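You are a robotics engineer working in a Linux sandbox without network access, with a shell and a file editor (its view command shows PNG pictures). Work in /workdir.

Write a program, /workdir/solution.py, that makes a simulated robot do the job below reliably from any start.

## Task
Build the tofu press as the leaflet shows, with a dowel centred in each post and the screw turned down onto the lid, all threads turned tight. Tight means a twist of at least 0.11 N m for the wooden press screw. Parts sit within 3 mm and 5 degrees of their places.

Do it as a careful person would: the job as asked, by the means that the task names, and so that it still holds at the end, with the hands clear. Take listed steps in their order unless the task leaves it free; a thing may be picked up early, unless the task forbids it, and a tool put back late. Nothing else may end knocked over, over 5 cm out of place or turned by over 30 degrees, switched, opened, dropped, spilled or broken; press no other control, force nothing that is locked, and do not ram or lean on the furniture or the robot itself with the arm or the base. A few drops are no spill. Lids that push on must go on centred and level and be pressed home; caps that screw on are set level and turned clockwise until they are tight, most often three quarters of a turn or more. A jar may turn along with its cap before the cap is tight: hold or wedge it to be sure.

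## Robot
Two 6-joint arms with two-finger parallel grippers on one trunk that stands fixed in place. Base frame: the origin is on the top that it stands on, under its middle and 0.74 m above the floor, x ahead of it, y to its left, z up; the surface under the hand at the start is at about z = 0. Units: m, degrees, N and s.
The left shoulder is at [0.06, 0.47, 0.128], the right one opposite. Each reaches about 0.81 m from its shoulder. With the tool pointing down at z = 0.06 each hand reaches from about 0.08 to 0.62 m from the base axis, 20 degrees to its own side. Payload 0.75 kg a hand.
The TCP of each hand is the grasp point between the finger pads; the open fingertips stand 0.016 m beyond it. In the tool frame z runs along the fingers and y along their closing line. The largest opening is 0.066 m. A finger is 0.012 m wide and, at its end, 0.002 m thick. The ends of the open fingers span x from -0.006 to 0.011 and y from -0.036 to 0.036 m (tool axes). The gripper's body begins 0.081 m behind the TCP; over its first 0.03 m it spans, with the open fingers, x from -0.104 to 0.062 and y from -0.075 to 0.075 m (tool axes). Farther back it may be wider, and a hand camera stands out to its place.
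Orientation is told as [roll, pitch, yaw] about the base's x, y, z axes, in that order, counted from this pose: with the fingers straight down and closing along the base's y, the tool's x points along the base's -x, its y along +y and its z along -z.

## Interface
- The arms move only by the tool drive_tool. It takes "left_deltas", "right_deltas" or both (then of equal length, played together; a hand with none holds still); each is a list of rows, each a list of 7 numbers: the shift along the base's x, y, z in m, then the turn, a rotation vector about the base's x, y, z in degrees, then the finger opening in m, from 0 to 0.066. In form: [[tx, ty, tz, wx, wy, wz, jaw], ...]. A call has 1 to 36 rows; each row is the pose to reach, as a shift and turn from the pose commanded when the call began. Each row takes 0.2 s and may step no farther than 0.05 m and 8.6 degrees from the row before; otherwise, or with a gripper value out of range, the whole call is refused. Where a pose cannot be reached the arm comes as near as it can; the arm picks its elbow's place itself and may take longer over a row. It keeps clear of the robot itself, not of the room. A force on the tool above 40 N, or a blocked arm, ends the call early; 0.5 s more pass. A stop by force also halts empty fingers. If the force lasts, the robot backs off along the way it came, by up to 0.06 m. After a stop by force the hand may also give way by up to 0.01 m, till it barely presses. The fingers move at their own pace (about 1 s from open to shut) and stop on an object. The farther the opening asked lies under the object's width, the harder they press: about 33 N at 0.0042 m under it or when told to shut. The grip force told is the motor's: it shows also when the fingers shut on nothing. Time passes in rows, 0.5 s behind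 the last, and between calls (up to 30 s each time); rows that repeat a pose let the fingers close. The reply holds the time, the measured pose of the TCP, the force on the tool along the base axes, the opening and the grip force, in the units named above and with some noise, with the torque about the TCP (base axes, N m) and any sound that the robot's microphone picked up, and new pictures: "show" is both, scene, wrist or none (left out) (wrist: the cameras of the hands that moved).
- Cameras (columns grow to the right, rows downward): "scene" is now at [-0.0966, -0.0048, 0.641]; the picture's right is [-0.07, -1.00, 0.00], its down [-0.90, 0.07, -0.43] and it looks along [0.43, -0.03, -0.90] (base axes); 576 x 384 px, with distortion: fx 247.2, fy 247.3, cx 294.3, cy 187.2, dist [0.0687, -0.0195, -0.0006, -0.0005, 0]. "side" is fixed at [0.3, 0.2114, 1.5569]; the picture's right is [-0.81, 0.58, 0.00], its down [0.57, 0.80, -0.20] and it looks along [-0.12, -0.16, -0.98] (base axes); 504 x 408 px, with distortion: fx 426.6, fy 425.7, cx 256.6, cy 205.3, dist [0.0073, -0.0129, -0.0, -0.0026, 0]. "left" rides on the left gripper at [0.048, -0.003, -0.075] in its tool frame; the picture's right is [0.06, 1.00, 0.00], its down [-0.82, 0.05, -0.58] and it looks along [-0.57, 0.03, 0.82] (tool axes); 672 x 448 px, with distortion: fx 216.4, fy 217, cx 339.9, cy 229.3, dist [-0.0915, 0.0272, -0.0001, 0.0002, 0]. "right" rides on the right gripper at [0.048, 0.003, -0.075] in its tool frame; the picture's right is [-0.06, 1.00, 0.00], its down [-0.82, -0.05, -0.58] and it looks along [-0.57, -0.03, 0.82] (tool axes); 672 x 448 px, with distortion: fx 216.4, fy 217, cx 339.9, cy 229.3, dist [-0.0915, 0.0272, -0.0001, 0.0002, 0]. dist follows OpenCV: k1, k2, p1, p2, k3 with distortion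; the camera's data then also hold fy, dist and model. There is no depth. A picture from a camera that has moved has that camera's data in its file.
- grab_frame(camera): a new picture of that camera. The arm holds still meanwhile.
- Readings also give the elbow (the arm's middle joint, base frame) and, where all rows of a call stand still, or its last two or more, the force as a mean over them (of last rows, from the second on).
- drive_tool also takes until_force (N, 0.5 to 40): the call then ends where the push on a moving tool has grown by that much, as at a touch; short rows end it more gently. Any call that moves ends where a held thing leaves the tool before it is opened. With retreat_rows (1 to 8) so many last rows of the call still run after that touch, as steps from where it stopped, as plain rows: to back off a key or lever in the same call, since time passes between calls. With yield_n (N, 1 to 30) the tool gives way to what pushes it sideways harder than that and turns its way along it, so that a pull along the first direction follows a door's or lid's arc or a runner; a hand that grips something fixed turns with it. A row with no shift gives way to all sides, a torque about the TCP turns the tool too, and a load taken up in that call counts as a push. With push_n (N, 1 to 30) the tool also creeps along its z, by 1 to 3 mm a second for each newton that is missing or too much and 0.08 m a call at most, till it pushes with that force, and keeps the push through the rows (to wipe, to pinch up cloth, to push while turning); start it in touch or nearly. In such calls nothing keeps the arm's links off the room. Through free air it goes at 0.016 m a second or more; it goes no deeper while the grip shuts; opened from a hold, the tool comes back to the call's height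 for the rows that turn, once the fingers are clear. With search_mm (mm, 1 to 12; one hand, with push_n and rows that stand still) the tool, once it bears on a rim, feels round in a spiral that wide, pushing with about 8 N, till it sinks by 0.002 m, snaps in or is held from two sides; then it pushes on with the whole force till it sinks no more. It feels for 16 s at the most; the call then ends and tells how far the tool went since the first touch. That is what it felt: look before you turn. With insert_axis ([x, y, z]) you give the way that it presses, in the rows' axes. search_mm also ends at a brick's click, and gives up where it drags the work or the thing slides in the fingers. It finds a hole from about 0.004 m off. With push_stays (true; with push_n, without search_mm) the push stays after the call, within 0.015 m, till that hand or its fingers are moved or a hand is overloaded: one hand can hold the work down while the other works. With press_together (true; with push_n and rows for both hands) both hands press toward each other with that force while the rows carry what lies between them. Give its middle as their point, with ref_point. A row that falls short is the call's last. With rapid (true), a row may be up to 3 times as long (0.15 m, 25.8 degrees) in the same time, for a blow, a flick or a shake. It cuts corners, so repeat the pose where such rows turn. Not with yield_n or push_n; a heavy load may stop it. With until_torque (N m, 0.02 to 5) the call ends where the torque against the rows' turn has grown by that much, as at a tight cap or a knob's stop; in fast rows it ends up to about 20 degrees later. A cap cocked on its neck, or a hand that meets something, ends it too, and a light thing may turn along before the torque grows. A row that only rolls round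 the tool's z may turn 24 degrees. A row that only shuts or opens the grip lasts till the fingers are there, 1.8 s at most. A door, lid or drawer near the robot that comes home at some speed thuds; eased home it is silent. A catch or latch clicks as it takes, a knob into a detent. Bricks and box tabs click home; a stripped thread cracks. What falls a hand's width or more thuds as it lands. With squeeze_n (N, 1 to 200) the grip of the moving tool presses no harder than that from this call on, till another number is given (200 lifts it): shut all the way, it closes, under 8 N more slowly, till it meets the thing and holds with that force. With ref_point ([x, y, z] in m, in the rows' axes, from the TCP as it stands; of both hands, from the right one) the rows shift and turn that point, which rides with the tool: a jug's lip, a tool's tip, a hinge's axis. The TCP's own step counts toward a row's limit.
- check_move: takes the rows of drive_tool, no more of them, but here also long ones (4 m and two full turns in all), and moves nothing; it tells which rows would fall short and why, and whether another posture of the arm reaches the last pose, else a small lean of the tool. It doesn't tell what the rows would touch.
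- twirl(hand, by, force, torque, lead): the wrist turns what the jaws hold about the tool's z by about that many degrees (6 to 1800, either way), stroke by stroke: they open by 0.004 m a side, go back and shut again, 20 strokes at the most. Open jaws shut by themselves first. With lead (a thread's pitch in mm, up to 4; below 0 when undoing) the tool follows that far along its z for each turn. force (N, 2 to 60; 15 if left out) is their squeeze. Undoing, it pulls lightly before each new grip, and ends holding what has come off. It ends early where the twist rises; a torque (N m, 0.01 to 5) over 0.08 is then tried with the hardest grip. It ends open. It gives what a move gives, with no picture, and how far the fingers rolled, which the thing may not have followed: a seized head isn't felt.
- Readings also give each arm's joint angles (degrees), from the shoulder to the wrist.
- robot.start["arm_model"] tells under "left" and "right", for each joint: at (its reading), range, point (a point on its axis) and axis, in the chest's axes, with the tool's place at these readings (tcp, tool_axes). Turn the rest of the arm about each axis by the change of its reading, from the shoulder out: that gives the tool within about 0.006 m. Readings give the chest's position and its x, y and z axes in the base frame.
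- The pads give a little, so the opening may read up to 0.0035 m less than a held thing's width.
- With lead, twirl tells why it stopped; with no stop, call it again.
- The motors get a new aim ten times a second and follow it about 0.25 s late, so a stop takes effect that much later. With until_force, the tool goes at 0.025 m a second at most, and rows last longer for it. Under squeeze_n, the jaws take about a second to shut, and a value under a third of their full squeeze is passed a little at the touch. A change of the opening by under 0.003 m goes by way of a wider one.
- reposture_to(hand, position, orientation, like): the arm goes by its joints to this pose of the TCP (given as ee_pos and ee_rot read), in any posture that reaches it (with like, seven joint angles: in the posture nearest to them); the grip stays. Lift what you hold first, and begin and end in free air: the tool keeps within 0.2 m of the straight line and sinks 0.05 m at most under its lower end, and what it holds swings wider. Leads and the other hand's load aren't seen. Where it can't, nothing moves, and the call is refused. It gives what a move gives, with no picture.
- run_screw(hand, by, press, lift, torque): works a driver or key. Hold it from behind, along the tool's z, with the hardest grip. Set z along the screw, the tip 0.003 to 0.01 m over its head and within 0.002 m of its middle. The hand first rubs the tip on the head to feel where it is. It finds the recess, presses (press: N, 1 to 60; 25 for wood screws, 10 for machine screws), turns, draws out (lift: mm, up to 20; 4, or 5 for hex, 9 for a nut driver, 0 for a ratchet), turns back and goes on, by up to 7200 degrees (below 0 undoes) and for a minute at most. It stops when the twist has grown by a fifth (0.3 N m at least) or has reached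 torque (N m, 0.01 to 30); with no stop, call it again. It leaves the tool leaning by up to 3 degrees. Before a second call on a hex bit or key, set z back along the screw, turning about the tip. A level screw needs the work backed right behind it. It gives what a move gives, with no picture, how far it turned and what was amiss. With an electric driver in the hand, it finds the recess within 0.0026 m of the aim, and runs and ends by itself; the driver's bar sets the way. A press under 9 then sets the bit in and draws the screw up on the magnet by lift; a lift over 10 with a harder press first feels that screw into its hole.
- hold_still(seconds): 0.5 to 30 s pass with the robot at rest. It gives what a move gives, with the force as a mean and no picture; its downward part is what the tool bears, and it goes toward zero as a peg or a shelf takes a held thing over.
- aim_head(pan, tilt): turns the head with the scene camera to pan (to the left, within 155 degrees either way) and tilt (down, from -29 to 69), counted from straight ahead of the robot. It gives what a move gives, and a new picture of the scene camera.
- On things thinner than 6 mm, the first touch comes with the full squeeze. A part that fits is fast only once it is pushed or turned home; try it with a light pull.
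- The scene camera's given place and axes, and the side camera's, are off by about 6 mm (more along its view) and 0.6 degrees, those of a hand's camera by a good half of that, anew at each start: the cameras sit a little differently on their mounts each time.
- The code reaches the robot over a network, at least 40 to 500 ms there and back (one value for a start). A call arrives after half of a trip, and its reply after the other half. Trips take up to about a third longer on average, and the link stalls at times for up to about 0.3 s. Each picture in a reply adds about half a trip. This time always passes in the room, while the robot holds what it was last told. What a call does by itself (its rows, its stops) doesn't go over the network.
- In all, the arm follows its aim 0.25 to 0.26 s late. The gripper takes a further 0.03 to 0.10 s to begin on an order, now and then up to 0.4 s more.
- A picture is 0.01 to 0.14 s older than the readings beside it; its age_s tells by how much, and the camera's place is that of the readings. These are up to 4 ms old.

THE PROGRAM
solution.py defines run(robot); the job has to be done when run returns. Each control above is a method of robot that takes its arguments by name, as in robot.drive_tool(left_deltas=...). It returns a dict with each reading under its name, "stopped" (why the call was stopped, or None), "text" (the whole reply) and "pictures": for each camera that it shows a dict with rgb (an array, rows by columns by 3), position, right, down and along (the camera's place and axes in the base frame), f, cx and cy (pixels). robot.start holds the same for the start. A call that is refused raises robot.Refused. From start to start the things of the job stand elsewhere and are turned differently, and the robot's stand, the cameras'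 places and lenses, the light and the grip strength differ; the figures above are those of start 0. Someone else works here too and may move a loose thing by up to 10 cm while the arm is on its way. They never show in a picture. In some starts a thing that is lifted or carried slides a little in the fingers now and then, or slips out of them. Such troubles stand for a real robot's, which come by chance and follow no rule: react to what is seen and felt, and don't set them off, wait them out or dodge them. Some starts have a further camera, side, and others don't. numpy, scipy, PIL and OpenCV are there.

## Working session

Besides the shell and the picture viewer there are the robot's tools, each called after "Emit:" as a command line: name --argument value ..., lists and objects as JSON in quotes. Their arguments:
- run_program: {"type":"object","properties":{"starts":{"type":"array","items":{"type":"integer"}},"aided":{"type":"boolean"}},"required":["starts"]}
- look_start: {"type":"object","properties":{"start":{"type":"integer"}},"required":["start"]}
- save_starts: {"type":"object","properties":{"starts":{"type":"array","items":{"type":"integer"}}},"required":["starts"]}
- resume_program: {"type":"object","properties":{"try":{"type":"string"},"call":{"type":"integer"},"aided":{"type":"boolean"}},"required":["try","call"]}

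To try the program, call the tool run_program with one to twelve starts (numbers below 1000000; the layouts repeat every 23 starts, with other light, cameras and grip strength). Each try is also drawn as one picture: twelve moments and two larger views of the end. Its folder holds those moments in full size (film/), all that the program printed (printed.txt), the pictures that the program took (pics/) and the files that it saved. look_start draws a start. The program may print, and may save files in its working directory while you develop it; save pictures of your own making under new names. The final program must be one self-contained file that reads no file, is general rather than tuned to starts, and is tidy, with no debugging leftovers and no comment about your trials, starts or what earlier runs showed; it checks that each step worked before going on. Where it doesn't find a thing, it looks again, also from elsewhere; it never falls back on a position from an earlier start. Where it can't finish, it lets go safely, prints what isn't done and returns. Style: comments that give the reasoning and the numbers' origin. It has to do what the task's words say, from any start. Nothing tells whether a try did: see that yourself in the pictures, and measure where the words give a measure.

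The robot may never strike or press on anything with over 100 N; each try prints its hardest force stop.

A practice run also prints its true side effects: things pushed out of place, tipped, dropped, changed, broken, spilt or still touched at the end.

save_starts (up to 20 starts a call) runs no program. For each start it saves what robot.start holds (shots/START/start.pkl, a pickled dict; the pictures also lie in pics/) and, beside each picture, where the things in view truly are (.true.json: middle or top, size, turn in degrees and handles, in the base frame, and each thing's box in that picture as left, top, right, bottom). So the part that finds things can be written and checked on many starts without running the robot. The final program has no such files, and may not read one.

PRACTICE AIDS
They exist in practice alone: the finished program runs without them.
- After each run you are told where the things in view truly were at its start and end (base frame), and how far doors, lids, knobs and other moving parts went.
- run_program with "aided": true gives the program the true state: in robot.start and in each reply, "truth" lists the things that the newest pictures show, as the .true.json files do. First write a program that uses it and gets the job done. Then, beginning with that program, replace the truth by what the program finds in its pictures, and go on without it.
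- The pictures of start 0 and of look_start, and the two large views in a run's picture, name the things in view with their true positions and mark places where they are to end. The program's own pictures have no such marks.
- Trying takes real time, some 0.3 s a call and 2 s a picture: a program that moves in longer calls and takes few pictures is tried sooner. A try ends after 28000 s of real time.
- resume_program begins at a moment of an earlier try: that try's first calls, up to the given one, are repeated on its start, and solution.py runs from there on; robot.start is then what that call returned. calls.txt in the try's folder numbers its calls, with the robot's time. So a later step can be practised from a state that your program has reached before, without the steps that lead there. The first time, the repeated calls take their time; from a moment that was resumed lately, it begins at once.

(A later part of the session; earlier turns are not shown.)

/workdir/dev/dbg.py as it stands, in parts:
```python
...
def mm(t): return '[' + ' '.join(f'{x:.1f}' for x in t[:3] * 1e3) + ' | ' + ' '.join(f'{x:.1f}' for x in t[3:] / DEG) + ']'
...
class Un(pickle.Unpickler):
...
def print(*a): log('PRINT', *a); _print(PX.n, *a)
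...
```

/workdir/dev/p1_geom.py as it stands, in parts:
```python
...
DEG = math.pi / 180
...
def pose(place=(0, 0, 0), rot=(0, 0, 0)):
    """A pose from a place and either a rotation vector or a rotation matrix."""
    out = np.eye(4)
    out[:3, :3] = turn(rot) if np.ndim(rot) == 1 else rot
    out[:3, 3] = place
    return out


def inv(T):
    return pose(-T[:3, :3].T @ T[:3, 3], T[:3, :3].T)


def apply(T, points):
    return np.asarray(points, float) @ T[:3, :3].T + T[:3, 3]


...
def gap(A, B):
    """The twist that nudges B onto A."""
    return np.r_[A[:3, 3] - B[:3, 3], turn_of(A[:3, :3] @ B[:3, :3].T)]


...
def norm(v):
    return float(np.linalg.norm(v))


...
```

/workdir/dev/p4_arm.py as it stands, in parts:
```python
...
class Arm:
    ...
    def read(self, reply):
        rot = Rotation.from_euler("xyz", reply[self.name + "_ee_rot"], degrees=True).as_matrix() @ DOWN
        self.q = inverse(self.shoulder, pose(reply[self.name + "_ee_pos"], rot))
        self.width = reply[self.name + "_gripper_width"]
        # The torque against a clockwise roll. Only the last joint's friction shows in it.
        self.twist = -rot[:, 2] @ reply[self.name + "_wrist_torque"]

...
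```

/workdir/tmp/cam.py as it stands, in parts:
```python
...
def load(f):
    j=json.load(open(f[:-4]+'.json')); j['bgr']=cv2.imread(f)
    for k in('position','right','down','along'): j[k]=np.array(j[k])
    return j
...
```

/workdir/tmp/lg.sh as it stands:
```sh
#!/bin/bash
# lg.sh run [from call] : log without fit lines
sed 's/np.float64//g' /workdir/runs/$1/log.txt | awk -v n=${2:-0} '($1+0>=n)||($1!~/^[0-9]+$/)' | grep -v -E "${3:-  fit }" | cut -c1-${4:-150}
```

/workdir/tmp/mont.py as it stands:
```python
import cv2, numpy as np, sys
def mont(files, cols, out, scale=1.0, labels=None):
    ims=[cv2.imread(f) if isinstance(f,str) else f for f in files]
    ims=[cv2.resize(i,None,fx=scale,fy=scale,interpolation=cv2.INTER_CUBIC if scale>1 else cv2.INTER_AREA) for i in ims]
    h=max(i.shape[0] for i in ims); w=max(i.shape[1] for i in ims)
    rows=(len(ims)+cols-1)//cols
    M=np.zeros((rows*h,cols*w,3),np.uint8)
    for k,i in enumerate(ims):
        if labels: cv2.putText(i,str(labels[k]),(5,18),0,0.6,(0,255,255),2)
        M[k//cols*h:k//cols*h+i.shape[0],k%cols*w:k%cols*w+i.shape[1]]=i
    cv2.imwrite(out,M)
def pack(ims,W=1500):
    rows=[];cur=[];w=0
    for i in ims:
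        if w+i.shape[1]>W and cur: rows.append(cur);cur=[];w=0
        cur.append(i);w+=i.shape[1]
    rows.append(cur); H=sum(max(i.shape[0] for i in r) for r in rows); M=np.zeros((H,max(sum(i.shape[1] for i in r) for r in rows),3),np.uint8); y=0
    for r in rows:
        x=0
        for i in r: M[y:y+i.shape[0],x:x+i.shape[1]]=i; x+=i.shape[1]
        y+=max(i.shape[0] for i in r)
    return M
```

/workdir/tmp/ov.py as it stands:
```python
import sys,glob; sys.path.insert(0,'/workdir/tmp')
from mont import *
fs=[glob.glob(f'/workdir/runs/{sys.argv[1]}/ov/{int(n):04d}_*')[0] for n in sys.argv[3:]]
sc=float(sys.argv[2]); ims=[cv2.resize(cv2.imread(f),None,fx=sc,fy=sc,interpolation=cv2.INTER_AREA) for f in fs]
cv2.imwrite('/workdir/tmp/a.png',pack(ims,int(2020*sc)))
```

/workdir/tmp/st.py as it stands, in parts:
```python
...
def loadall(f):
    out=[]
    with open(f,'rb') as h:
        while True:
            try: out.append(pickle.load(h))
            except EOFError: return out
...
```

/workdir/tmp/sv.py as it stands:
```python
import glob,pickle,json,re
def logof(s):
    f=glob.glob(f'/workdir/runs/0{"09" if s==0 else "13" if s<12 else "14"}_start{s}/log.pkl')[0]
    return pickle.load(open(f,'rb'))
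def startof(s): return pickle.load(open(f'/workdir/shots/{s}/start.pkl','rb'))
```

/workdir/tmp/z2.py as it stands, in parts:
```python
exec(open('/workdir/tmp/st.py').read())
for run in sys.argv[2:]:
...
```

Emit:
run_program --starts '[116,117,118,119,120,121,122,134]' --aided true

```text
start 116: the program ran to its end; ended at 1398 s after 731 calls; force stops 0; side effects: none; picture: runs/032_start116/film.png
truly, at the start (base frame, m): tofu press base middle [0.359, 0.014, 0.02], turned 119.0 degrees; long mould side middle [0.476, 0.433, 0.04], turned -90.0 degrees; short mould side middle [0.351, 0.442, 0.038], turned -90.0 degrees; press post middle [0.293, -0.413, 0.092], turned -38.0 degrees; beam dowel middle [0.338, -0.24, 0.024], turned -97.0 degrees; long mould side middle [0.416, 0.432, 0.04], turned -90.0 degrees; short mould side middle [0.291, 0.441, 0.038], turned -90.0 degrees; press post middle [0.552, -0.248, 0.082], turned -127.0 degrees; beam dowel middle [0.329, -0.309, 0.024], turned -97.0 degrees; mould lid middle [0.166, 0.327, 0.038], turned 50.0 degrees; press beam middle [0.218, -0.379, 0.033], turned -92.0 degrees; wooden press screw middle [0.54, -0.411, 0.039], turned 32.0 degrees; blue draining board middle [0.381, 0.377, 0.011], turned -90.0 degrees; tofu press leaflet middle [0.625, 0.015, 0.133], turned -90.0 degrees; blue draining board middle [0.34, -0.342, 0.018], turned -97.0 degrees
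truly, at the end (base frame, m): tofu press base middle [0.255, -0.002, 0.02], turned -179.0 degrees; long mould side middle [0.255, 0.043, 0.065], turned 1.0 degrees; short mould side middle [0.195, -0.002, 0.068], turned -89.0 degrees; press post middle [0.369, 0.0, 0.088], turned 1.0 degrees; beam dowel middle [0.144, -0.004, 0.146], turned -179.0 degrees; long mould side middle [0.256, -0.047, 0.065], turned 1.0 degrees; short mould side middle [0.316, -0.001, 0.068], turned -89.0 degrees; press post middle [0.143, -0.003, 0.088], turned 1.0 degrees; beam dowel middle [0.369, 0.0, 0.146], turned 180.0 degrees; mould lid middle [0.255, -0.002, 0.078], turned -179.0 degrees; press beam middle [0.256, -0.001, 0.135], turned 1.0 degrees; wooden press screw middle [0.256, -0.001, 0.155], turned 69.0 degrees; blue draining board middle [0.381, 0.377, 0.011], turned -89.0 degrees; blue draining board middle [0.341, -0.34, 0.018], turned -97.0 degrees
731 The press is built and its screw is tight.
731 1398s END cpu 166

start 117: the program ran to its end; ended at 1570 s after 804 calls; force stops 0; side effects: none; picture: runs/032_start117/film.png
truly, at the start (base frame, m): tofu press base middle [0.389, 0.017, 0.02], turned 79.0 degrees; long mould side middle [0.412, 0.477, 0.04], turned -79.0 degrees; short mould side middle [0.288, 0.464, 0.038], turned -79.0 degrees; press post middle [0.115, -0.255, 0.082], turned -155.0 degrees; beam dowel middle [0.354, -0.209, 0.024], turned -88.0 degrees; long mould side middle [0.353, 0.466, 0.04], turned -79.0 degrees; short mould side middle [0.229, 0.453, 0.038], turned -79.0 degrees; press post middle [0.324, -0.532, 0.082], turned -121.0 degrees; beam dowel middle [0.356, -0.279, 0.024], turned -88.0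 degrees; mould lid middle [0.098, 0.148, 0.038], turned -15.0 degrees; press beam middle [0.193, -0.072, 0.021], turned 104.0 degrees; wooden press screw middle [0.396, -0.339, 0.049], turned -170.0 degrees; blue draining board middle [0.329, 0.406, 0.011], turned -79.0 degrees; tofu press leaflet middle [0.625, -0.017, 0.133], turned -89.0 degrees; blue draining board middle [0.372, -0.309, 0.018], turned -88.0 degrees
truly, at the end (base frame, m): tofu press base middle [0.253, -0.008, 0.02], turned -1.0 degrees; long mould side middle [0.254, 0.037, 0.065], turned 179.0 degrees; short mould side middle [0.193, -0.008, 0.068], turned -91.0 degrees; press post middle [0.365, -0.01, 0.088], turned 179.0 degrees; beam dowel middle [0.14, -0.006, 0.146], turned -1.0 degrees; long mould side middle [0.252, -0.053, 0.065], turned 179.0 degrees; short mould side middle [0.313, -0.01, 0.068], turned 89.0 degrees; press post middle [0.141, -0.006, 0.088], turned -1.0 degrees; beam dowel middle [0.365, -0.009, 0.146], turned -2.0 degrees; mould lid middle [0.253, -0.009, 0.078], turned 179.0 degrees; press beam middle [0.253, -0.007, 0.135], turned -1.0 degrees; wooden press screw middle [0.253, -0.007, 0.155], turned 7.0 degrees; blue draining board middle [0.327, 0.405, 0.011], turned -79.0 degrees; blue draining board middle [0.372, -0.308, 0.018], turned -88.0 degrees
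804 The press is built and its screw is tight.
804 1570s END cpu 212

start 118: the program ran to its end; ended at 1595 s after 913 calls; force stops 0; side effects: none; picture: runs/032_start118/film.png
truly, at the start (base frame, m): tofu press base middle [0.199, -0.027, 0.02], turned 5.0 degrees; long mould side middle [0.45, 0.437, 0.04], turned -90.0 degrees; short mould side middle [0.326, 0.448, 0.038], turned -90.0 degrees; press post middle [0.336, -0.421, 0.092], turned 103.0 degrees; beam dowel middle [0.354, -0.249, 0.024], turned -89.0 degrees; long mould side middle [0.39, 0.437, 0.04], turned -90.0 degrees; short mould side middle [0.266, 0.448, 0.038], turned -90.0 degrees; press post middle [0.349, -0.363, 0.092], turned 12.0 degrees; beam dowel middle [0.355, -0.319, 0.024], turned -89.0 degrees; mould lid middle [0.21, 0.218, 0.044], turned -44.0 degrees; press beam middle [0.27, -0.351, 0.033], turned -89.0 degrees; wooden press screw middle [0.162, -0.348, 0.039], turned 177.0 degrees; blue draining board middle [0.355, 0.382, 0.011], turned -90.0 degrees; tofu press leaflet middle [0.629, 0.049, 0.133], turned -91.0 degrees; blue draining board middle [0.37, -0.349, 0.018], turned -89.0 degrees
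truly, at the end (base frame, m): tofu press base middle [0.247, -0.002, 0.02], turned 1.0 degrees; long mould side middle [0.246, 0.042, 0.065], turned -179.0 degrees; short mould side middle [0.186, -0.003, 0.068], turned -89.0 degrees; press post middle [0.135, -0.003, 0.088], turned -179.0 degrees; beam dowel middle [0.135, -0.003, 0.146], turned 1.0 degrees; long mould side middle [0.247, -0.048, 0.065], turned 1.0 degrees; short mould side middle [0.307, -0.001, 0.068], turned 91.0 degrees; press post middle [0.36, -0.001, 0.088], turned -180.0 degrees; beam dowel middle [0.36, -0.002, 0.146], turned -180.0 degrees; mould lid middle [0.247, -0.003, 0.078], turned -179.0 degrees; press beam middle [0.247, -0.002, 0.135], turned 1.0 degrees; wooden press screw middle [0.247, -0.002, 0.155], turned 123.0 degrees; blue draining board middle [0.355, 0.383, 0.011], turned -90.0 degrees; blue draining board middle [0.37, -0.349, 0.018], turned -89.0 degrees
509 trouble: the dowel doesn't find its way in
638 trouble: the dowel isn't where it was
913 The press is built and its screw is tight.
913 1595s END cpu 261

start 119: the program ran to its end; ended at 1273 s after 758 calls; force stops 0; side effects: none; picture: runs/032_start119/film.png
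truly, at the start (base frame, m): tofu press base middle [0.313, 0.05, 0.02], turned -157.0 degrees; long mould side middle [0.46, 0.427, 0.04], turned -93.0 degrees; short mould side middle [0.335, 0.444, 0.038], turned -93.0 degrees; press post middle [0.603, -0.245, 0.082], turned 125.0 degrees; beam dowel middle [0.311, -0.203, 0.024], turned -94.0 degrees; long mould side middle [0.4, 0.43, 0.04], turned -93.0 degrees; short mould side middle [0.276, 0.447, 0.038], turned -93.0 degrees; press post middle [0.33, -0.376, 0.092], turned -155.0 degrees; beam dowel middle [0.306, -0.273, 0.024], turned -94.0 degrees; mould lid middle [0.271, 0.278, 0.048], turned -7.0 degrees; press beam middle [0.153, -0.254, 0.02], turned 93.0 degrees; wooden press screw middle [0.333, -0.455, 0.049], turned -8.0 degrees; blue draining board middle [0.362, 0.377, 0.011], turned -93.0 degrees; tofu press leaflet middle [0.614, 0.027, 0.133], turned -89.0 degrees; blue draining board middle [0.319, -0.305, 0.018], turned -94.0 degrees
truly, at the end (base frame, m): tofu press base middle [0.244, -0.006, 0.02], turned 178.0 degrees; long mould side middle [0.243, -0.051, 0.065], turned -1.0 degrees; short mould side middle [0.185, -0.004, 0.068], turned -91.0 degrees; press post middle [0.133, -0.002, 0.088], turned 178.0 degrees; beam dowel middle [0.357, -0.009, 0.146], turned -2.0 degrees; long mould side middle [0.245, 0.039, 0.065], turned 179.0 degrees; short mould side middle [0.305, -0.007, 0.068], turned -91.0 degrees; press post middle [0.357, -0.009, 0.088], turned 178.0 degrees; beam dowel middle [0.132, -0.002, 0.146], turned 178.0 degrees; mould lid middle [0.245, -0.006, 0.078], turned -2.0 degrees; press beam middle [0.244, -0.006, 0.135], turned -2.0 degrees; wooden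 press screw middle [0.244, -0.006, 0.155], turned 68.0 degrees; blue draining board middle [0.361, 0.377, 0.011], turned -93.0 degrees; blue draining board middle [0.319, -0.304, 0.018], turned -94.0 degrees
758 The press is built and its screw is tight.
758 1273s END cpu 188

start 120: the program ran to its end; ended at 1653 s after 961 calls; force stops 0; side effects: none; picture: runs/032_start120/film.png
truly, at the start (base frame, m): tofu press base middle [0.364, 0.032, 0.02], turned 87.0 degrees; long mould side middle [0.45, 0.419, 0.04], turned -94.0 degrees; short mould side middle [0.326, 0.437, 0.038], turned -94.0 degrees; press post middle [0.618, -0.383, 0.082], turned -16.0 degrees; beam dowel middle [0.317, -0.226, 0.024], turned -91.0 degrees; long mould side middle [0.39, 0.423, 0.04], turned -94.0 degrees; short mould side middle [0.266, 0.442, 0.038], turned -94.0 degrees; press post middle [0.421, -0.112, 0.057], turned 178.0 degrees; beam dowel middle [0.316, -0.296, 0.024], turned -91.0 degrees; mould lid middle [0.198, 0.302, 0.045], turned 64.0 degrees; press beam middle [0.137, -0.191, 0.015], turned -120.0 degrees; wooden press screw middle [0.353, -0.364, 0.049], turned 114.0 degrees; blue draining board middle [0.351, 0.37, 0.011], turned -94.0 degrees; tofu press leaflet middle [0.59, -0.022, 0.133], turned -91.0 degrees; blue draining board middle [0.33, -0.328, 0.018], turned -91.0 degrees
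truly, at the end (base frame, m): tofu press base middle [0.256, -0.012, 0.02], turned -7.0 degrees; long mould side middle [0.251, -0.057, 0.065], turned -7.0 degrees; short mould side middle [0.197, -0.005, 0.068], turned -98.0 degrees; press post middle [0.142, 0.004, 0.088], turned -8.0 degrees; beam dowel middle [0.142, 0.004, 0.146], turned 173.0 degrees; long mould side middle [0.263, 0.033, 0.065], turned 173.0 degrees; short mould side middle [0.316, -0.019, 0.068], turned 82.0 degrees; press post middle [0.366, -0.026, 0.088], turned 172.0 degrees; beam dowel middle [0.365, -0.026, 0.146], turned -8.0 degrees; mould lid middle [0.256, -0.011, 0.078], turned 173.0 degrees; press beam middle [0.254, -0.011, 0.135], turned -8.0 degrees; wooden press screw middle [0.254, -0.011, 0.155], turned 59.0 degrees; blue draining board middle [0.351, 0.37, 0.011], turned -94.0 degrees; blue draining board middle [0.33, -0.328, 0.018], turned -91.0 degrees
112 trouble: the left hand stopped: stopped in row 4 (left hand): the held thing left the tool; the commanded pose is now the measured one
624 trouble: the dowel doesn't find its way in
961 Not done: a long side isn't in its place
961 1653s END cpu 286

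start 121: the program ran to its end; ended at 1824 s after 878 calls; force stops 0; side effects: none; picture: runs/032_start121/film.png
truly, at the start (base frame, m): tofu press base middle [0.405, 0.026, 0.02], turned -95.0 degrees; long mould side middle [0.418, 0.411, 0.04], turned -106.0 degrees; short mould side middle [0.3, 0.456, 0.038], turned -106.0 degrees; press post middle [0.603, -0.309, 0.082], turned 149.0 degrees; beam dowel middle [0.34, -0.229, 0.024], turned -90.0 degrees; long mould side middle [0.36, 0.428, 0.04], turned -106.0 degrees; short mould side middle [0.243, 0.473, 0.038], turned -106.0 degrees; press post middle [0.584, -0.414, 0.082], turned -179.0 degrees; beam dowel middle [0.34, -0.299, 0.024], turned -90.0 degrees; mould lid middle [0.211, 0.0, 0.038], turned 74.0 degrees; press beam middle [0.167, -0.298, 0.015], turned 101.0 degrees; wooden press screw middle [0.469, -0.207, 0.049], turned -9.0 degrees; blue draining board middle [0.311, 0.385, 0.011], turned -106.0 degrees; blue draining board middle [0.355, -0.33, 0.018], turned -90.0 degrees; tofu press leaflet middle [0.622, -0.023, 0.133], turned -88.0 degrees
truly, at the end (base frame, m): tofu press base middle [0.256, -0.005, 0.02], turned 176.0 degrees; long mould side middle [0.253, -0.05, 0.065], turned -4.0 degrees; short mould side middle [0.315, -0.009, 0.068], turned -94.0 degrees; press post middle [0.367, -0.012, 0.088], turned 176.0 degrees; beam dowel middle [0.142, 0.002, 0.146], turned -4.0 degrees; long mould side middle [0.259, 0.04, 0.065], turned 176.0 degrees; short mould side middle [0.196, -0.001, 0.068], turned 86.0 degrees; press post middle [0.143, 0.002, 0.088], turned 176.0 degrees; beam dowel middle [0.367, -0.011, 0.146], turned 176.0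 degrees; mould lid middle [0.256, -0.004, 0.078], turned 177.0 degrees; press beam middle [0.254, -0.005, 0.135], turned 176.0 degrees; wooden press screw middle [0.254, -0.005, 0.155], turned 4.0 degrees; blue draining board middle [0.311, 0.385, 0.011], turned -107.0 degrees; blue draining board middle [0.355, -0.329, 0.018], turned -90.0 degrees
93 the base is let go early: the press isn't where it was
95 trouble: the left hand stopped: out of reach
878 The press is built and its screw is tight.
878 1824s END cpu 222

start 122: the program ran to its end; ended at 1399 s after 711 calls; force stops 0; side effects: none; picture: runs/032_start122/film.png
truly, at the start (base frame, m): tofu press base middle [0.339, 0.042, 0.02], turned 158.0 degrees; long mould side middle [0.439, 0.462, 0.04], turned -81.0 degrees; short mould side middle [0.314, 0.451, 0.038], turned -81.0 degrees; press post middle [0.354, -0.316, 0.092], turned -177.0 degrees; beam dowel middle [0.285, -0.196, 0.024], turned -84.0 degrees; long mould side middle [0.38, 0.452, 0.04], turned -81.0 degrees; short mould side middle [0.255, 0.441, 0.038], turned -81.0 degrees; press post middle [0.531, -0.385, 0.082], turned 20.0 degrees; beam dowel middle [0.293, -0.266, 0.024], turned -84.0 degrees; mould lid middle [0.371, 0.293, 0.048], turned 9.0 degrees; press beam middle [0.158, -0.284, 0.02], turned -84.0 degrees; wooden press screw middle [0.521, -0.504, 0.039], turned -117.0 degrees; blue draining board middle [0.355, 0.392, 0.011], turned -81.0 degrees; blue draining board middle [0.312, -0.295, 0.018], turned -84.0 degrees; tofu press leaflet middle [0.624, 0.026, 0.133], turned -89.0 degrees
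truly, at the end (base frame, m): tofu press base middle [0.242, -0.013, 0.02], turned 177.0 degrees; long mould side middle [0.244, 0.031, 0.065], turned -3.0 degrees; short mould side middle [0.181, -0.011, 0.068], turned -93.0 degrees; press post middle [0.355, -0.019, 0.088], turned 177.0 degrees; beam dowel middle [0.354, -0.019, 0.146], turned 177.0 degrees; long mould side middle [0.24, -0.059, 0.065], turned 177.0 degrees; short mould side middle [0.302, -0.017, 0.068], turned 87.0 degrees; press post middle [0.13, -0.007, 0.088], turned 177.0 degrees; beam dowel middle [0.13, -0.006, 0.146], turned 177.0 degrees; mould lid middle [0.242, -0.014, 0.078], turned 177.0 degrees; press beam middle [0.242, -0.013, 0.135], turned -3.0 degrees; wooden press screw middle [0.242, -0.013, 0.155], turned 62.0 degrees; blue draining board middle [0.354, 0.392, 0.011], turned -80.0 degrees; blue draining board middle [0.312, -0.294, 0.018], turned -84.0 degrees
711 The press is built and its screw is tight.
711 1398s END cpu 160

start 134: the program ran to its end; ended at 1334 s after 746 calls; force stops 0; side effects: none; picture: runs/032_start134/film.png
truly, at the start (base frame, m): tofu press base middle [0.325, 0.039, 0.02], turned 6.0 degrees; long mould side middle [0.379, 0.495, 0.04], turned -90.0 degrees; short mould side middle [0.254, 0.506, 0.038], turned -90.0 degrees; press post middle [0.235, -0.398, 0.092], turned 174.0 degrees; beam dowel middle [0.302, -0.188, 0.024], turned -93.0 degrees; long mould side middle [0.319, 0.495, 0.04], turned -90.0 degrees; short mould side middle [0.194, 0.506, 0.038], turned -90.0 degrees; press post middle [0.326, -0.426, 0.092], turned 157.0 degrees; beam dowel middle [0.299, -0.258, 0.024], turned -93.0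 degrees; mould lid middle [0.084, 0.244, 0.038], turned -91.0 degrees; press beam middle [0.121, -0.214, 0.015], turned -101.0 degrees; wooden press screw middle [0.469, -0.306, 0.039], turned -173.0 degrees; tofu press leaflet middle [0.58, 0.057, 0.133], turned -90.0 degrees; blue draining board middle [0.284, 0.44, 0.011], turned -90.0 degrees; blue draining board middle [0.312, -0.289, 0.018], turned -93.0 degrees
truly, at the end (base frame, m): tofu press base middle [0.252, -0.007, 0.02], turned -4.0 degrees; long mould side middle [0.255, 0.038, 0.065], turned 177.0 degrees; short mould side middle [0.192, -0.004, 0.068], turned -94.0 degrees; press post middle [0.138, 0.0, 0.088], turned 176.0 degrees; beam dowel middle [0.363, -0.015, 0.146], turned -4.0 degrees; long mould side middle [0.249, -0.052, 0.065], turned 177.0 degrees; short mould side middle [0.312, -0.011, 0.068], turned -94.0 degrees; press post middle [0.363, -0.014, 0.088], turned -4.0 degrees; beam dowel middle [0.138, 0.0, 0.146], turned -4.0 degrees; mould lid middle [0.252, -0.007, 0.078], turned -3.0 degrees; press beam middle [0.251, -0.007, 0.135], turned 176.0 degrees; wooden press screw middle [0.251, -0.007, 0.155], turned 1.0 degrees; blue draining board middle [0.282, 0.44, 0.011], turned -90.0 degrees; blue draining board middle [0.312, -0.29, 0.018], turned -93.0 degrees
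746 The press is built and its screw is tight.
746 1334s END cpu 183
```

```bash
cd /workdir/tmp; ./lg.sh 032_start118 425 '  fit ' 110 2>&1 | awk '$1<=475' | head -40; echo; ./lg.sh 032_start120 545 '  fit ' 110 2>&1 | awk '$1<=590' | head -40;  echo; ./lg.sh 032_start120 600 'xx' 130 2>&1 | grep -E "long side|REFIT|PRINT" | head -20
```

```text
425 700s   off [0.4 -0.0 0.3 | -0.0 -0.3 -0.1] 56.2 err [ 0.1  0.1 -0.7] 0.0107
426 702s    home [-0.3 -0.9 0.8 | 0.3 0.1 -0.0]
427 703s    home [1.4 -0.7 0.2 | 0.1 -0.3 -0.1]
428 704s    home [0.4 -0.4 0.1 | -0.0 -0.0 0.1]
431 705s   off [0.7 -0.0 0.9 | -0.0 -0.1 -0.3] 43.8 err [-0.2 -0.1  0.1] 0.0107
434 708s   off [0.7 0.0 0.8 | 0.5 0.2 0.3] 29.9 err [ 0.2 -0.3 -0.1] 0.0107
437 712s   off [0.8 0.0 0.2 | 1.3 -0.3 0.9] 23.7 err [ 0.  -1.3  0.8] 0.0107
437 712s    sway 1
441 721s   off [1.2 0.0 0.5 | 2.5 -0.4 1.0] 23.8 err [-0.6 -1.9  1.3] 0.0107
441 721s    sway 1.6
445 728s   off [-0.4 -0.0 0.4 | 1.5 -0.4 0.9] 23.8 err [-0.  -1.9  1.1] 0.0107
448 732s   off [-1.0 0.0 -0.9 | 1.9 -0.1 -0.9] 48.1 err [-0.6  0.3 -0.4] 0.0107
449 734s    home [-0.9 0.8 -0.5 | 0.1 0.1 0.2]
450 735s    home [0.0 -0.4 -0.1 | 0.0 -0.2 -0.2]
453 737s   off [0.6 0.0 0.8 | 0.9 -0.1 0.1] 40.5 err [-0.7 -0.  -1. ] 0.0107
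456 740s   off [0.1 0.0 1.6 | -1.3 0.0 -0.1] 31.9 err [ 0.2 -0.8  0.6] 0.0107
459 742s   off [0.6 0.0 1.3 | 0.9 -0.1 0.4] 23.2 err [ 0.3 -2.8  1. ] 0.0107
459 742s    sway 1
463 752s   off [0.9 0.0 1.8 | 1.6 -0.2 0.4] 23.3 err [-0.3 -1.4  1.5] 0.0107
463 752s    sway 1.6
467 760s   off [0.3 0.0 1.0 | 1.7 0.0 0.5] 23.3 err [-0.2 -1.6  1.7] 0.0107
470 763s   off [-0.6 0.0 -0.7 | 0.9 -0.5 -0.3] 47.3 err [-0.3 -0.3 -0.1] 0.0107
471 765s    home [-0.3 0.6 -0.1 | -0.0 0.0 0.4]
472 766s    home [0.9 -0.8 -1.4 | -0.1 -0.0 -0.3]
473 767s    home [0.5 -0.9 1.1 | -0.1 0.2 -0.1]
474 768s    home [0.6 0.0 0.2 | 0.2 0.0 0.1]

548 949s   off [-0.8 0.0 0.7 | -0.7 -0.4 0.3] 57.2 err [ 0.  -0.2 -0.8] 0.0103
549 952s    home [0.3 -1.0 1.3 | 0.2 -0.2 -0.3]
550 953s    home [0.4 -0.5 0.8 | -0.1 -0.2 0.1]
553 954s   off [2.7 -0.0 2.5 | -1.3 -0.0 0.6] 41.8 err [0.7 0.2 0.5] 0.0102
556 957s   off [1.0 -0.0 2.4 | 2.0 -0.2 -0.3] 30.0 err [ 0.9 -0.2  2.2] 0.0102
559 960s   off [1.2 0.0 3.3 | 3.5 -0.2 -0.2] 24.5 err [ 0.1 -1.7  3.1] 0.0102
559 960s    sway 1
563 969s   off [1.4 0.0 4.5 | 5.8 -0.3 -0.3] 24.3 err [ 0.1 -2.3  4. ] 0.0102
563 969s    sway 1.6
567 976s   off [1.4 0.1 5.7 | 7.7 -0.3 -0.2] 24.4 err [-0.  -2.3  5. ] 0.0102
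570 980s   off [-0.8 0.0 -7.2 | 0.1 -0.6 0.1] 49.0 err [-1.  -0.9 -5.2] 0.0102
571 986s    home [0.8 0.6 1.8 | 0.4 0.1 -0.3]
572 986s    home [0.1 -0.2 -1.1 | -0.4 -0.2 0.0]
573 987s    home [-0.3 -0.2 -1.2 | -0.3 0.1 0.3]
574 988s    home [-0.1 -0.5 -0.9 | 0.1 0.2 -0.0]
577 990s   off [-0.7 0.0 7.9 | -0.2 0.9 0.1] 47.0 err [-1.  -2.1  0.4] 0.0102
577 990s    sway 1
581 998s   off [1.9 -0.0 7.4 | 0.5 0.6 0.7] 46.5 err [-0.9  0.5  0.6] 0.0102
581 998s    sway 1.6
585 1006s   off [2.7 -0.0 6.8 | 0.8 0.7 0.7] 46.5 err [-0.9 -0.2 -0. ] 0.0102
588 1008s   off [0.6 -0.0 -0.5 | 2.1 0.1 -0.2] 47.8 err [0.1 1.4 1.1] 0.0102
589 1011s    home [-0.9 -0.1 -0.8 | -0.5 0.2 -0.1]
590 1011s    home [-0.1 0.1 -0.9 | 0.0 -0.0 -0.0]

624 1073s PRINT trouble: the dowel doesn't find its way in
681 1188s again long side 0.8 [-0.0 0.7 0.3 | -1.8 0.0 1.2]
681 1188s again long side 0.39 [0.4 -0.8 -0.4 | -2.7 0.9 1.0]
716 1248s REFIT dowel 1 1.133928453829978 [  0.   -37.26   8.58]
775 1348s REFIT dowel 1 1.3140716207946288 [  0.  -26.5  10. ]
955 1635s REFIT post 0 -inf [ 0.  -3.5 57. ]
955 1635s REFIT post 0 -inf [ 0.  -3.5 57. ]
955 1635s REFIT post 0 -inf [ 0.  -3.5 57. ]
955 1635s REFIT post 0 -inf [ 0.  -3.5 57. ]
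961 1653s PRINT Not done: a long side isn't in its place
```

```bash
cd /workdir/tmp && ./lg.sh 032_start118 405 '  fit ' 110 2>&1 | head -9; ./lg.sh 032_start120 528 '  fit ' 110 2>&1 | head -9;  ./lg.sh 032_start120 940 'fit (own|held|watch)|slow|home' 220 2>&1 | head -30; python3 ov.py 032_start118 0.6 434 445 && cp a.png b.png && python3 ov.py 032_start120 0.6 567 581 && python3 -c "
import cv2,numpy as np
cv2.imwrite('a.png',np.vstack([cv2.imread('b.png'),cv2.imread('a.png')]))"
```

```text
405 658s SEAT beam 0.84 [0.6 0.0 -1.5 | -0.4 0.2 0.0] err [-1.6 -1.  -1.3]
407 668s MARK move
407 668s PLAN dowel right 3.88 cost 0.0 [-112.     0.   127.7]
409 672s spot dowel 0.8 [-1.9 -0.2 -2.3 | 0.0 -0.4 -0.1]
411 674s spot dowel 0.78 [-0.5 0.3 -0.8 | 0.0 -1.6 0.0]
412 676s at grasp dowel [0.2 0.5 -0.1 | 0.1 0.0 0.1]
415 679s grip dowel 0.65 [-0.4 -0.1 -0.2 | -0.0 -1.6 -0.2] 0.0107
416 684s MARK carried
419 696s watch 22 1.05 [-117.98   -0.4   127.9    81.17   57.29  132.44]
531 918s MARK move
531 918s PLAN dowel right 3.75 cost 0.15 [-112.     0.   127.7]
534 927s spot dowel 0.79 [-1.5 -2.0 -1.1 | 0.0 1.1 0.2]
536 929s spot dowel 0.74 [-0.5 0.1 -0.8 | 0.0 1.1 0.2]
537 930s at grasp dowel [0.1 0.7 0.3 | 0.0 0.0 -0.2]
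540 934s grip dowel 0.69 [-0.3 -0.1 -0.0 | -0.0 -1.3 0.2] 0.0103
541 940s MARK carried
542 946s watch 24 1.04 [ -46.45   28.63   68.54  -49.24   94.58 -135.31]
544 946s   off [0.8 0.0 6.7 | 3.4 0.3 -0.5] 63.6 err [ 0.1  0.4 -2.3] 0.0103
944 1616s   fit base 0.80/112+290 long  0.82/83+167 long  0.16/0+23 short 0.74/60+76 short 0.72/43+70 lid 0.76/36+44 post 0.67/12+41 post 0.81/67+32 beam 0.79/167+206 dowel 0.28/0+13 dowel 0.23/16+0 screw 0.77/70+58
944 1616s    beam [-0.78 -0.7 ] err [ 0.3 -1.6 -0.8]
948 1619s   fit base 0.81/111+289 long  0.83/83+167 long  0.16/0+25 short 0.76/60+76 short 0.68/43+69 lid 0.75/37+43 post 0.38/11+41 post 0.80/68+33 beam 0.80/169+215 dowel 0.26/0+14 dowel 0.54/18+0 screw 0.75/69+58
948 1619s    beam [-0.22  0.09] err [ 0.  -1.9 -0.9]
953 1624s   fit base 0.81/138+289 long  0.84/84+167 long  0.19/0+30 short 0.76/59+77 short 0.68/53+70 lid 0.75/28+42 post 0.70/8+41 post 0.80/71+33 beam 0.85/195+217 dowel 0.48/6+15 dowel 0.67/24+0
953 1624s SEAT screw 0.78 [0.7 1.4 -0.1 | -0.2 -0.8 6.7] err [ 0.5 -0.8 -0.1]
955 1635s MARK move
955 1635s REFIT post 0 -inf [ 0.  -3.5 57. ]
955 1635s MARK move
955 1635s REFIT post 0 -inf [ 0.  -3.5 57. ]
955 1635s MARK move
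955 1635s REFIT post 0 -inf [ 0.  -3.5 57. ]
955 1635s MARK move
955 1635s REFIT post 0 -inf [ 0.  -3.5 57. ]
955 1635s MARK move
957 1639s   fit base 0.87/138 long  0.65/126 long  0.61/47 short 0.69/51 short 0.71/52 lid 0.00/0 post 0.74/41 post 0.57/22 beam 0.80/176 dowel 0.56/23 screw 0.64/97
957 1639s SEAT dowel 0.64 [-1.2 -1.2 -3.2 | 1.6 0.1 -1.3] err [ 0.9 -0.6 -1.5]
960 1648s   fit base 0.86/141 long  0.65/117 long  0.61/68 short 0.69/47 short 0.75/55 lid 0.00/0 post 0.72/43 post 0.67/41 beam 0.83/172 dowel 0.64/28 screw 0.69/96
960 1648s SEAT dowel 0.73 [-2.7 0.3 -3.6 | -0.1 0.5 0.2] err [ 0.4 -1.7 -1.9]
961 1653s MARK move
961 1653s PRINT Not done: a long side isn't in its place
961 1653s END cpu 286
```

View /workdir/tmp/a.png

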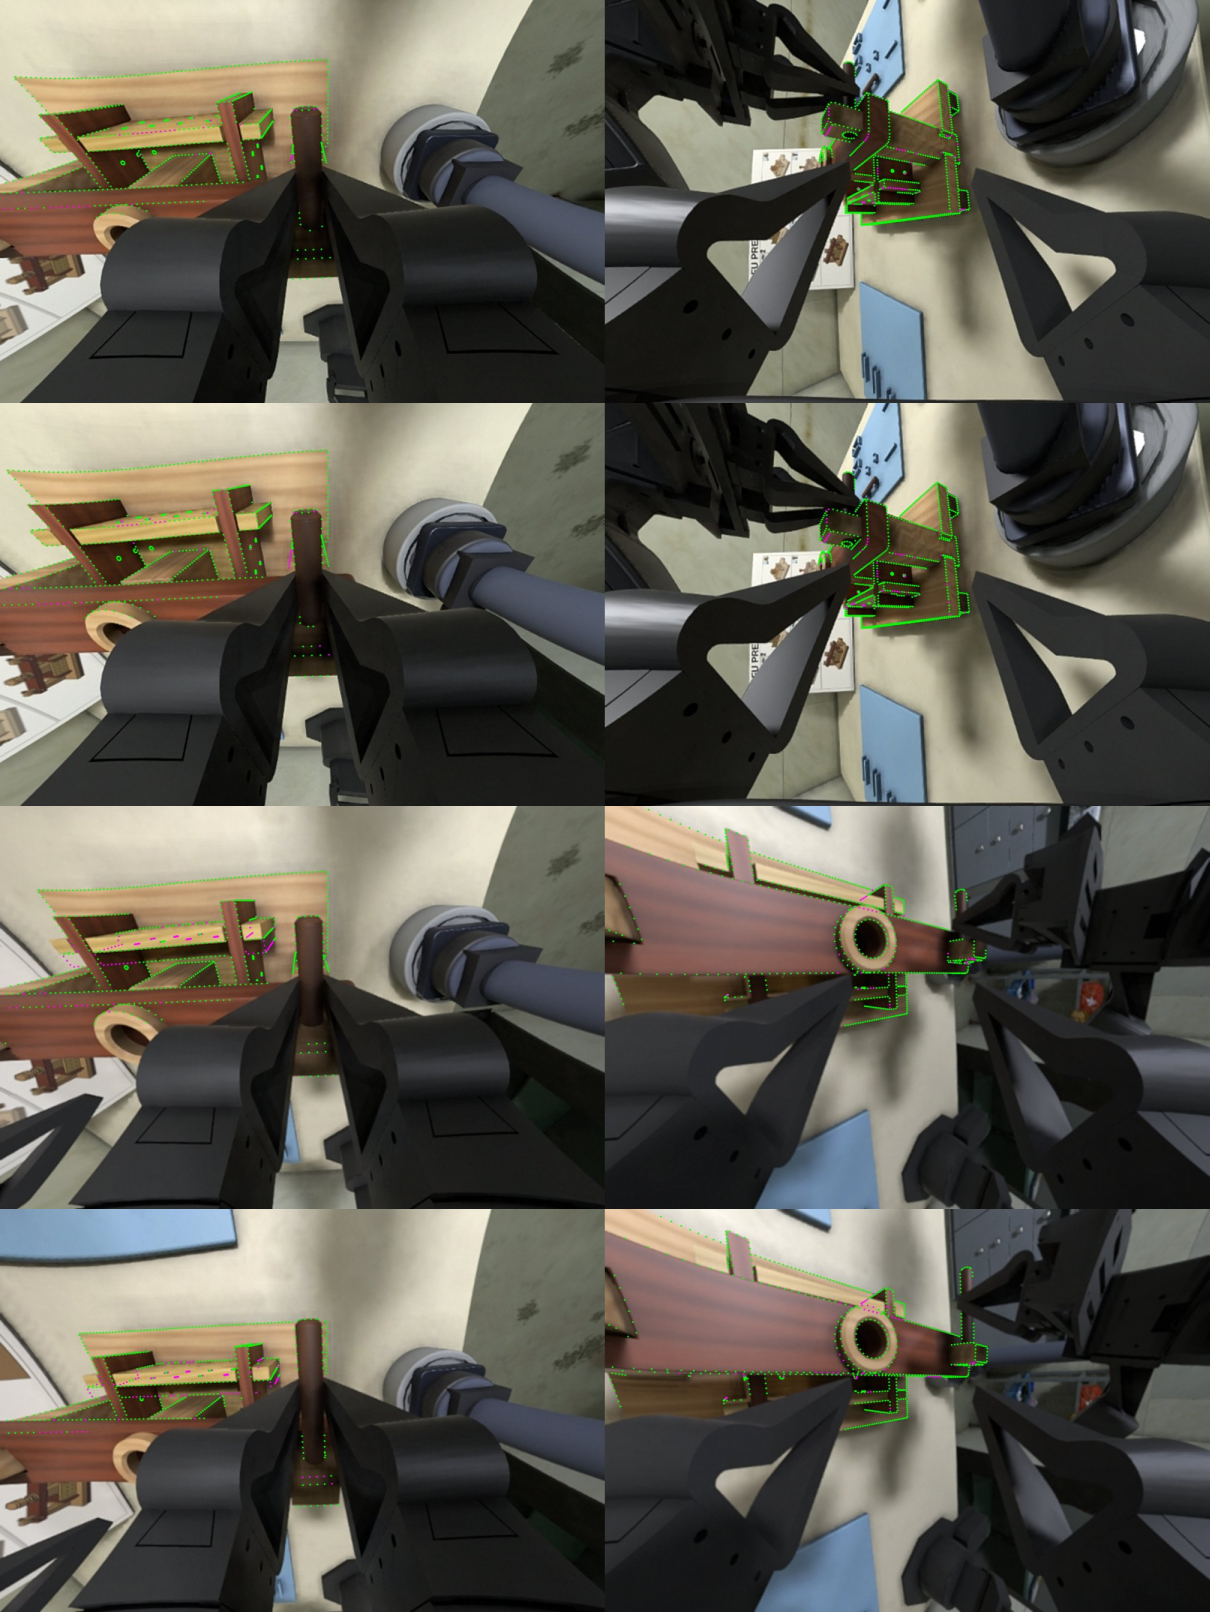

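```bash
cd /workdir/tmp && cat > h10.py <<'EOF'
exec(open('/workdir/tmp/st.py').read())
class U2(Un):
    pass
def light(run,f):
    return Un(open(f,'rb')).load()[0]
run=sys.argv[1]; last={}
fs=sorted(glob.glob(f'/workdir/runs/{run}/st/*.pkl'),key=lambda f:int(re.sub(r'\D','',os.path.basename(f)))) if (re:=__import__('re')) else 0
for f in fs:
    J=light(run,f)
    for i,p in enumerate(J.parts):
        if p.seat is not None and p.name in sys.argv[2:]:
            g=gap(inv(p.place)@p.seat,np.eye(4)); 
            if i not in last or norm((g-last[i])*[1,1,1,.03,.03,.03])>0.0011: print(os.path.basename(f),i,p.name,mm(g)); last[i]=g
EOF
timeout 200 python3 h10.py 032_start120 "long side" post 2>&1 | tail -50 | cut -c1-100; python3 z2.py "long" 032_start120 | tail -3;  python3 z2.py "post" 032_start120 | tail -3; cat z2.py
```

```text
m583.pkl 1 long side [0.1 -7.6 0.5 | 3.4 0.1 0.1]
m583.pkl 5 post [0.2 0.4 -0.0 | 0.3 0.1 0.2]
m591.pkl 6 post [-0.1 0.1 -0.1 | 1.3 0.8 0.9]
m595.pkl 6 post [-0.1 -1.0 -0.1 | 2.0 0.9 0.9]
m598.pkl 6 post [-0.6 0.9 0.9 | 1.4 0.4 0.4]
m602.pkl 1 long side [-0.1 -11.2 0.4 | -2.4 -0.4 0.4]
m606.pkl 1 long side [-1.1 -10.7 0.3 | -2.2 -1.1 0.3]
m609.pkl 1 long side [0.3 -10.7 0.0 | -2.1 -0.4 0.3]
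m609.pkl 6 post [-0.8 0.3 1.8 | 2.3 0.1 0.8]
m614.pkl 0 long side [0.9 -0.2 -0.0 | 0.1 -0.3 -0.8]
m614.pkl 6 post [-1.5 1.9 2.1 | 1.1 -0.4 0.5]
m618.pkl 0 long side [0.5 -1.4 0.1 | 0.2 -0.2 -0.3]
m618.pkl 6 post [-0.8 -0.1 0.7 | 1.8 0.2 0.7]
m696.pkl 0 long side [-0.4 0.0 0.5 | 0.3 0.4 0.2]
m696.pkl 1 long side [-0.1 -11.8 -0.2 | -3.1 -0.1 0.3]
m696.pkl 5 post [-0.9 0.7 -1.0 | 0.1 0.7 0.1]
m696.pkl 6 post [-0.0 0.5 -0.3 | 0.7 0.6 0.7]
m704.pkl 0 long side [-0.9 0.1 1.3 | 0.3 1.8 0.6]
m707.pkl 1 long side [0.1 -10.8 -0.8 | -1.5 -0.4 0.4]
716.pkl 1 long side [0.4 -12.0 -0.3 | -2.5 0.1 0.3]
716.pkl 6 post [-0.7 -0.0 -1.0 | 0.1 0.0 0.4]
m719.pkl 0 long side [0.1 -0.3 0.6 | 0.3 1.0 0.8]
m723.pkl 5 post [0.0 0.3 -1.6 | -0.4 -0.1 -0.0]
m726.pkl 0 long side [0.2 0.1 -0.7 | 0.4 -0.1 0.2]
m726.pkl 1 long side [0.6 -11.0 -0.5 | -1.9 0.7 0.2]
i734.pkl 1 long side [-0.0 -10.5 -1.6 | -2.2 -0.7 -0.2]
738.pkl 5 post [-0.0 0.4 -0.5 | -0.3 -0.0 -0.1]
m754.pkl 1 long side [-1.0 -12.3 -1.2 | -2.6 -0.7 0.9]
m754.pkl 5 post [0.8 1.2 -0.4 | -0.1 -0.1 -0.1]
m766.pkl 0 long side [0.0 -0.1 0.5 | 0.2 0.5 0.1]
m766.pkl 1 long side [-0.3 -11.6 -1.8 | -1.7 -1.8 1.2]
i771.pkl 6 post [0.4 -0.9 -1.0 | 0.2 0.4 0.8]
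775.pkl 1 long side [0.7 -12.4 -2.8 | -1.9 -2.6 1.4]
m782.pkl 5 post [-0.3 1.1 -1.4 | -0.1 -0.7 0.0]
m785.pkl 1 long side [-0.3 -12.8 -2.8 | -1.7 -3.0 1.3]
m785.pkl 5 post [0.8 1.5 -1.1 | 0.0 -0.9 -0.1]
m793.pkl 1 long side [-0.2 -11.9 -3.8 | -1.8 -2.8 1.1]
802.pkl 1 long side [-0.8 -10.9 -3.7 | -1.0 -1.4 0.6]
m819.pkl 1 long side [1.2 -9.6 -3.8 | -2.3 -1.3 -0.1]
m819.pkl 5 post [0.3 0.2 -0.9 | 0.2 -0.1 0.3]
m819.pkl 6 post [0.2 0.4 -0.4 | -0.2 0.2 -0.1]
m825.pkl 0 long side [0.7 -0.8 -0.2 | -0.2 0.1 0.1]
m870.pkl 5 post [1.4 -0.1 -0.4 | 0.1 -0.3 0.4]
m936.pkl 5 post [0.2 -0.7 -0.3 | 0.0 -0.2 0.4]
m936.pkl 6 post [1.5 0.3 -0.7 | -0.3 -0.2 -0.8]
m942.pkl 6 post [3.2 -0.0 -0.6 | -0.6 -0.9 -0.7]
m946.pkl 1 long side [1.2 -8.6 -2.9 | -2.5 -0.6 -0.9]
955.pkl 1 long side [0.5 -7.8 -2.4 | -2.5 -0.9 -0.9]
m959.pkl 1 long side [0.5 -10.0 -2.2 | -1.9 -1.4 -0.2]
m959.pkl 6 post [2.0 -0.2 -0.7 | -0.2 -0.2 -0.4]
2120 
2120 
exec(open('/workdir/tmp/st.py').read())
for run in sys.argv[2:]:
    R=loadall(f'/workdir/runs/{run}/replies.pkl'); L=open(f'/workdir/runs/{run}/log.txt').read().splitlines()
    marks={int(l.split()[0]):l.split()[3][:2] for l in L if ' PLAN ' in l or ' REFIT ' in l}; marks[R[-1][0]]='end'
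    B=P=None; s=''; on=False
    for n,name,kw,o in R:
        tr=o.get('truth') or []
        b=[t for t in tr if 'base' in t['name']]; p=[t for t in tr if sys.argv[1] in t['name']]
        if b and p:
            B=pose(b[0]['centre'],b[0]['yaw']*DEG*Z)
            if B[0,0]<0: B=B@pose(rot=Z*math.pi)
            P=apply(inv(B),p[0]['centre'])*1e3; yaw=(p[0]['yaw']-b[0]['yaw']+90)%180-90
        if n in marks and P is not None and norm(P[:2])<10: s+=f' {marks[n]}:({P[0]:.1f},{P[1]:.1f},{yaw:.0f})'
    print(run[2:3]+run[-3:],s)
```

```bash
cd /workdir/tmp && timeout 200 python3 h10.py 032_start120 "long side" 2>&1 | grep " 1 long" | head -14 | cut -c1-100; cat > h11.py <<'EOF'
# final true offsets of all parts (aided runs): worst position errors in the base frame
exec(open('/workdir/tmp/st.py').read())
want={'long':[(0,45,45),(0,-45,45)],'short':[(60,0,47.5),(-60,0,47.5)],'lid':[(0,0,57.5)],'post':[(112,0,68),(-112,0,68)],'press beam':[(0,0,115)],'dowel':[(112,0,126),(-112,0,126)],'screw':[(0,0,135)]}
for pre in sys.argv[1:]:
  for d in sorted(glob.glob(f'/workdir/runs/{pre}_*')):
    R=loadall(d+'/replies.pkl'); last={}
    for n,name,kw,o in R[-60:]:
        tr=o.get('truth') or []; b=[t for t in tr if 'base' in t['name']]
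        if not b: continue
        B=pose(b[0]['centre'],b[0]['yaw']*DEG*Z)
        if B[0,0]<0: B=B@pose(rot=Z*math.pi)
        for t in tr:
            for k,W in want.items():
                if k in t['name']:
                    P=apply(inv(B),t['centre'])*1e3; i=int(np.argmin([norm(P-w) for w in W])); last[k[-5:],i]=P-W[i]
    print(d[-12:],' '.join(f'{k}{i}:({v[0]:.1f},{v[1]:.1f})' for (k,i),v in sorted(last.items()) if norm(v)>1.6))
EOF
timeout 300 python3 h11.py 030 031 032 2>&1 | tail -30 | cut -c1-200; python3 - <<'EOF'
import pickle
with open('/workdir/runs/032_start120/replies.pkl','rb') as h:
    while True:
        try: r=pickle.load(h)
        except EOFError: break
        if r[3].get('truth'): t=r[3]['truth']
print(t[0])
EOF
```

```text
m225.pkl 1 long side [0.6 0.0 -0.4 | -0.4 -0.3 0.2]
m254.pkl 1 long side [-0.6 1.3 -0.4 | -0.9 0.3 -0.0]
m297.pkl 1 long side [-0.2 0.5 0.0 | 0.1 -0.2 0.3]
m356.pkl 1 long side [0.0 -1.6 -0.2 | 0.1 0.0 -0.6]
m373.pkl 1 long side [0.1 -4.2 -0.0 | 1.8 0.7 -1.3]
m384.pkl 1 long side [-0.4 -4.9 0.4 | 2.7 0.8 -0.7]
m398.pkl 1 long side [-0.0 -4.8 0.5 | 4.9 0.8 -1.3]
m407.pkl 1 long side [0.4 -3.6 -0.1 | 4.4 0.7 -1.9]
412.pkl 1 long side [0.2 -4.3 -0.9 | 4.0 0.7 -2.7]
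i415.pkl 1 long side [-1.7 -5.3 -1.8 | 4.5 0.7 -2.5]
m420.pkl 1 long side [-2.5 -6.2 -2.2 | 4.6 0.1 -2.2]
m423.pkl 1 long side [-1.9 -7.8 -0.9 | 4.1 1.2 -2.6]
m428.pkl 1 long side [-2.4 -8.5 0.2 | 4.8 1.3 -2.7]
m433.pkl 1 long side [-2.9 -9.3 1.0 | 5.1 0.9 -2.9]
030_start100 dowel0:(-55.7,-214.0) screw0:(243.6,-371.3)
030_start101 dowel0:(2.3,-0.0)
030_start102 post0:(2.0,-0.0)
030_start103 short1:(2.0,0.0)
030_start104  beam0:(483.7,195.8) dowel0:(265.1,36.9) lid0:(-89.7,248.1) long0:(-363.0,185.7) post0:(400.0,11.5) screw0:(595.6,53.5) short1:(-323.5,107.0)
030_start105 
030_start106 
030_start107 dowel1:(-1.0,-2.0)
031_start108 dowel0:(0.0,-1.9)
031_start109 dowel0:(-0.8,-3.1) post0:(0.1,-2.1) short0:(1.1,-1.9)
031_start110 short0:(1.0,-1.2)
031_start111 dowel1:(-2.2,1.0) post1:(-2.2,1.0)
031_start112 dowel1:(-1.1,-2.1)
031_start113 dowel1:(-2.0,-1.0)
031_start114 dowel0:(-1.6,-1.6) dowel1:(-0.3,2.8) post0:(-0.6,-1.7) post1:(-1.5,0.9) short0:(0.1,-2.3)
031_start115 
032_start116 dowel0:(2.0,0.0) post0:(2.0,0.0)
032_start117 
032_start118 dowel0:(1.0,-2.0)
032_start119 
032_start120  beam0:(-2.1,0.7) dowel0:(-2.1,-0.6) dowel1:(-3.1,2.0) post1:(-3.1,2.0) screw0:(-2.1,0.7)
032_start121  beam0:(-2.0,-0.1) dowel0:(-0.9,1.8) dowel1:(-2.2,-1.0) screw0:(-2.0,-0.1)
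032_start122 short1:(-1.0,-1.2)
032_start134 dowel1:(-2.2,-1.0) post1:(-2.2,-1.0)
{'name': 'tofu press base', 'centre': [0.256, -0.012, 0.02], 'size': [0.26, 0.17, 0.04], 'yaw': -7.0, 'tilt': 0, 'foot_top_z': [0.0, 0.04]}
```

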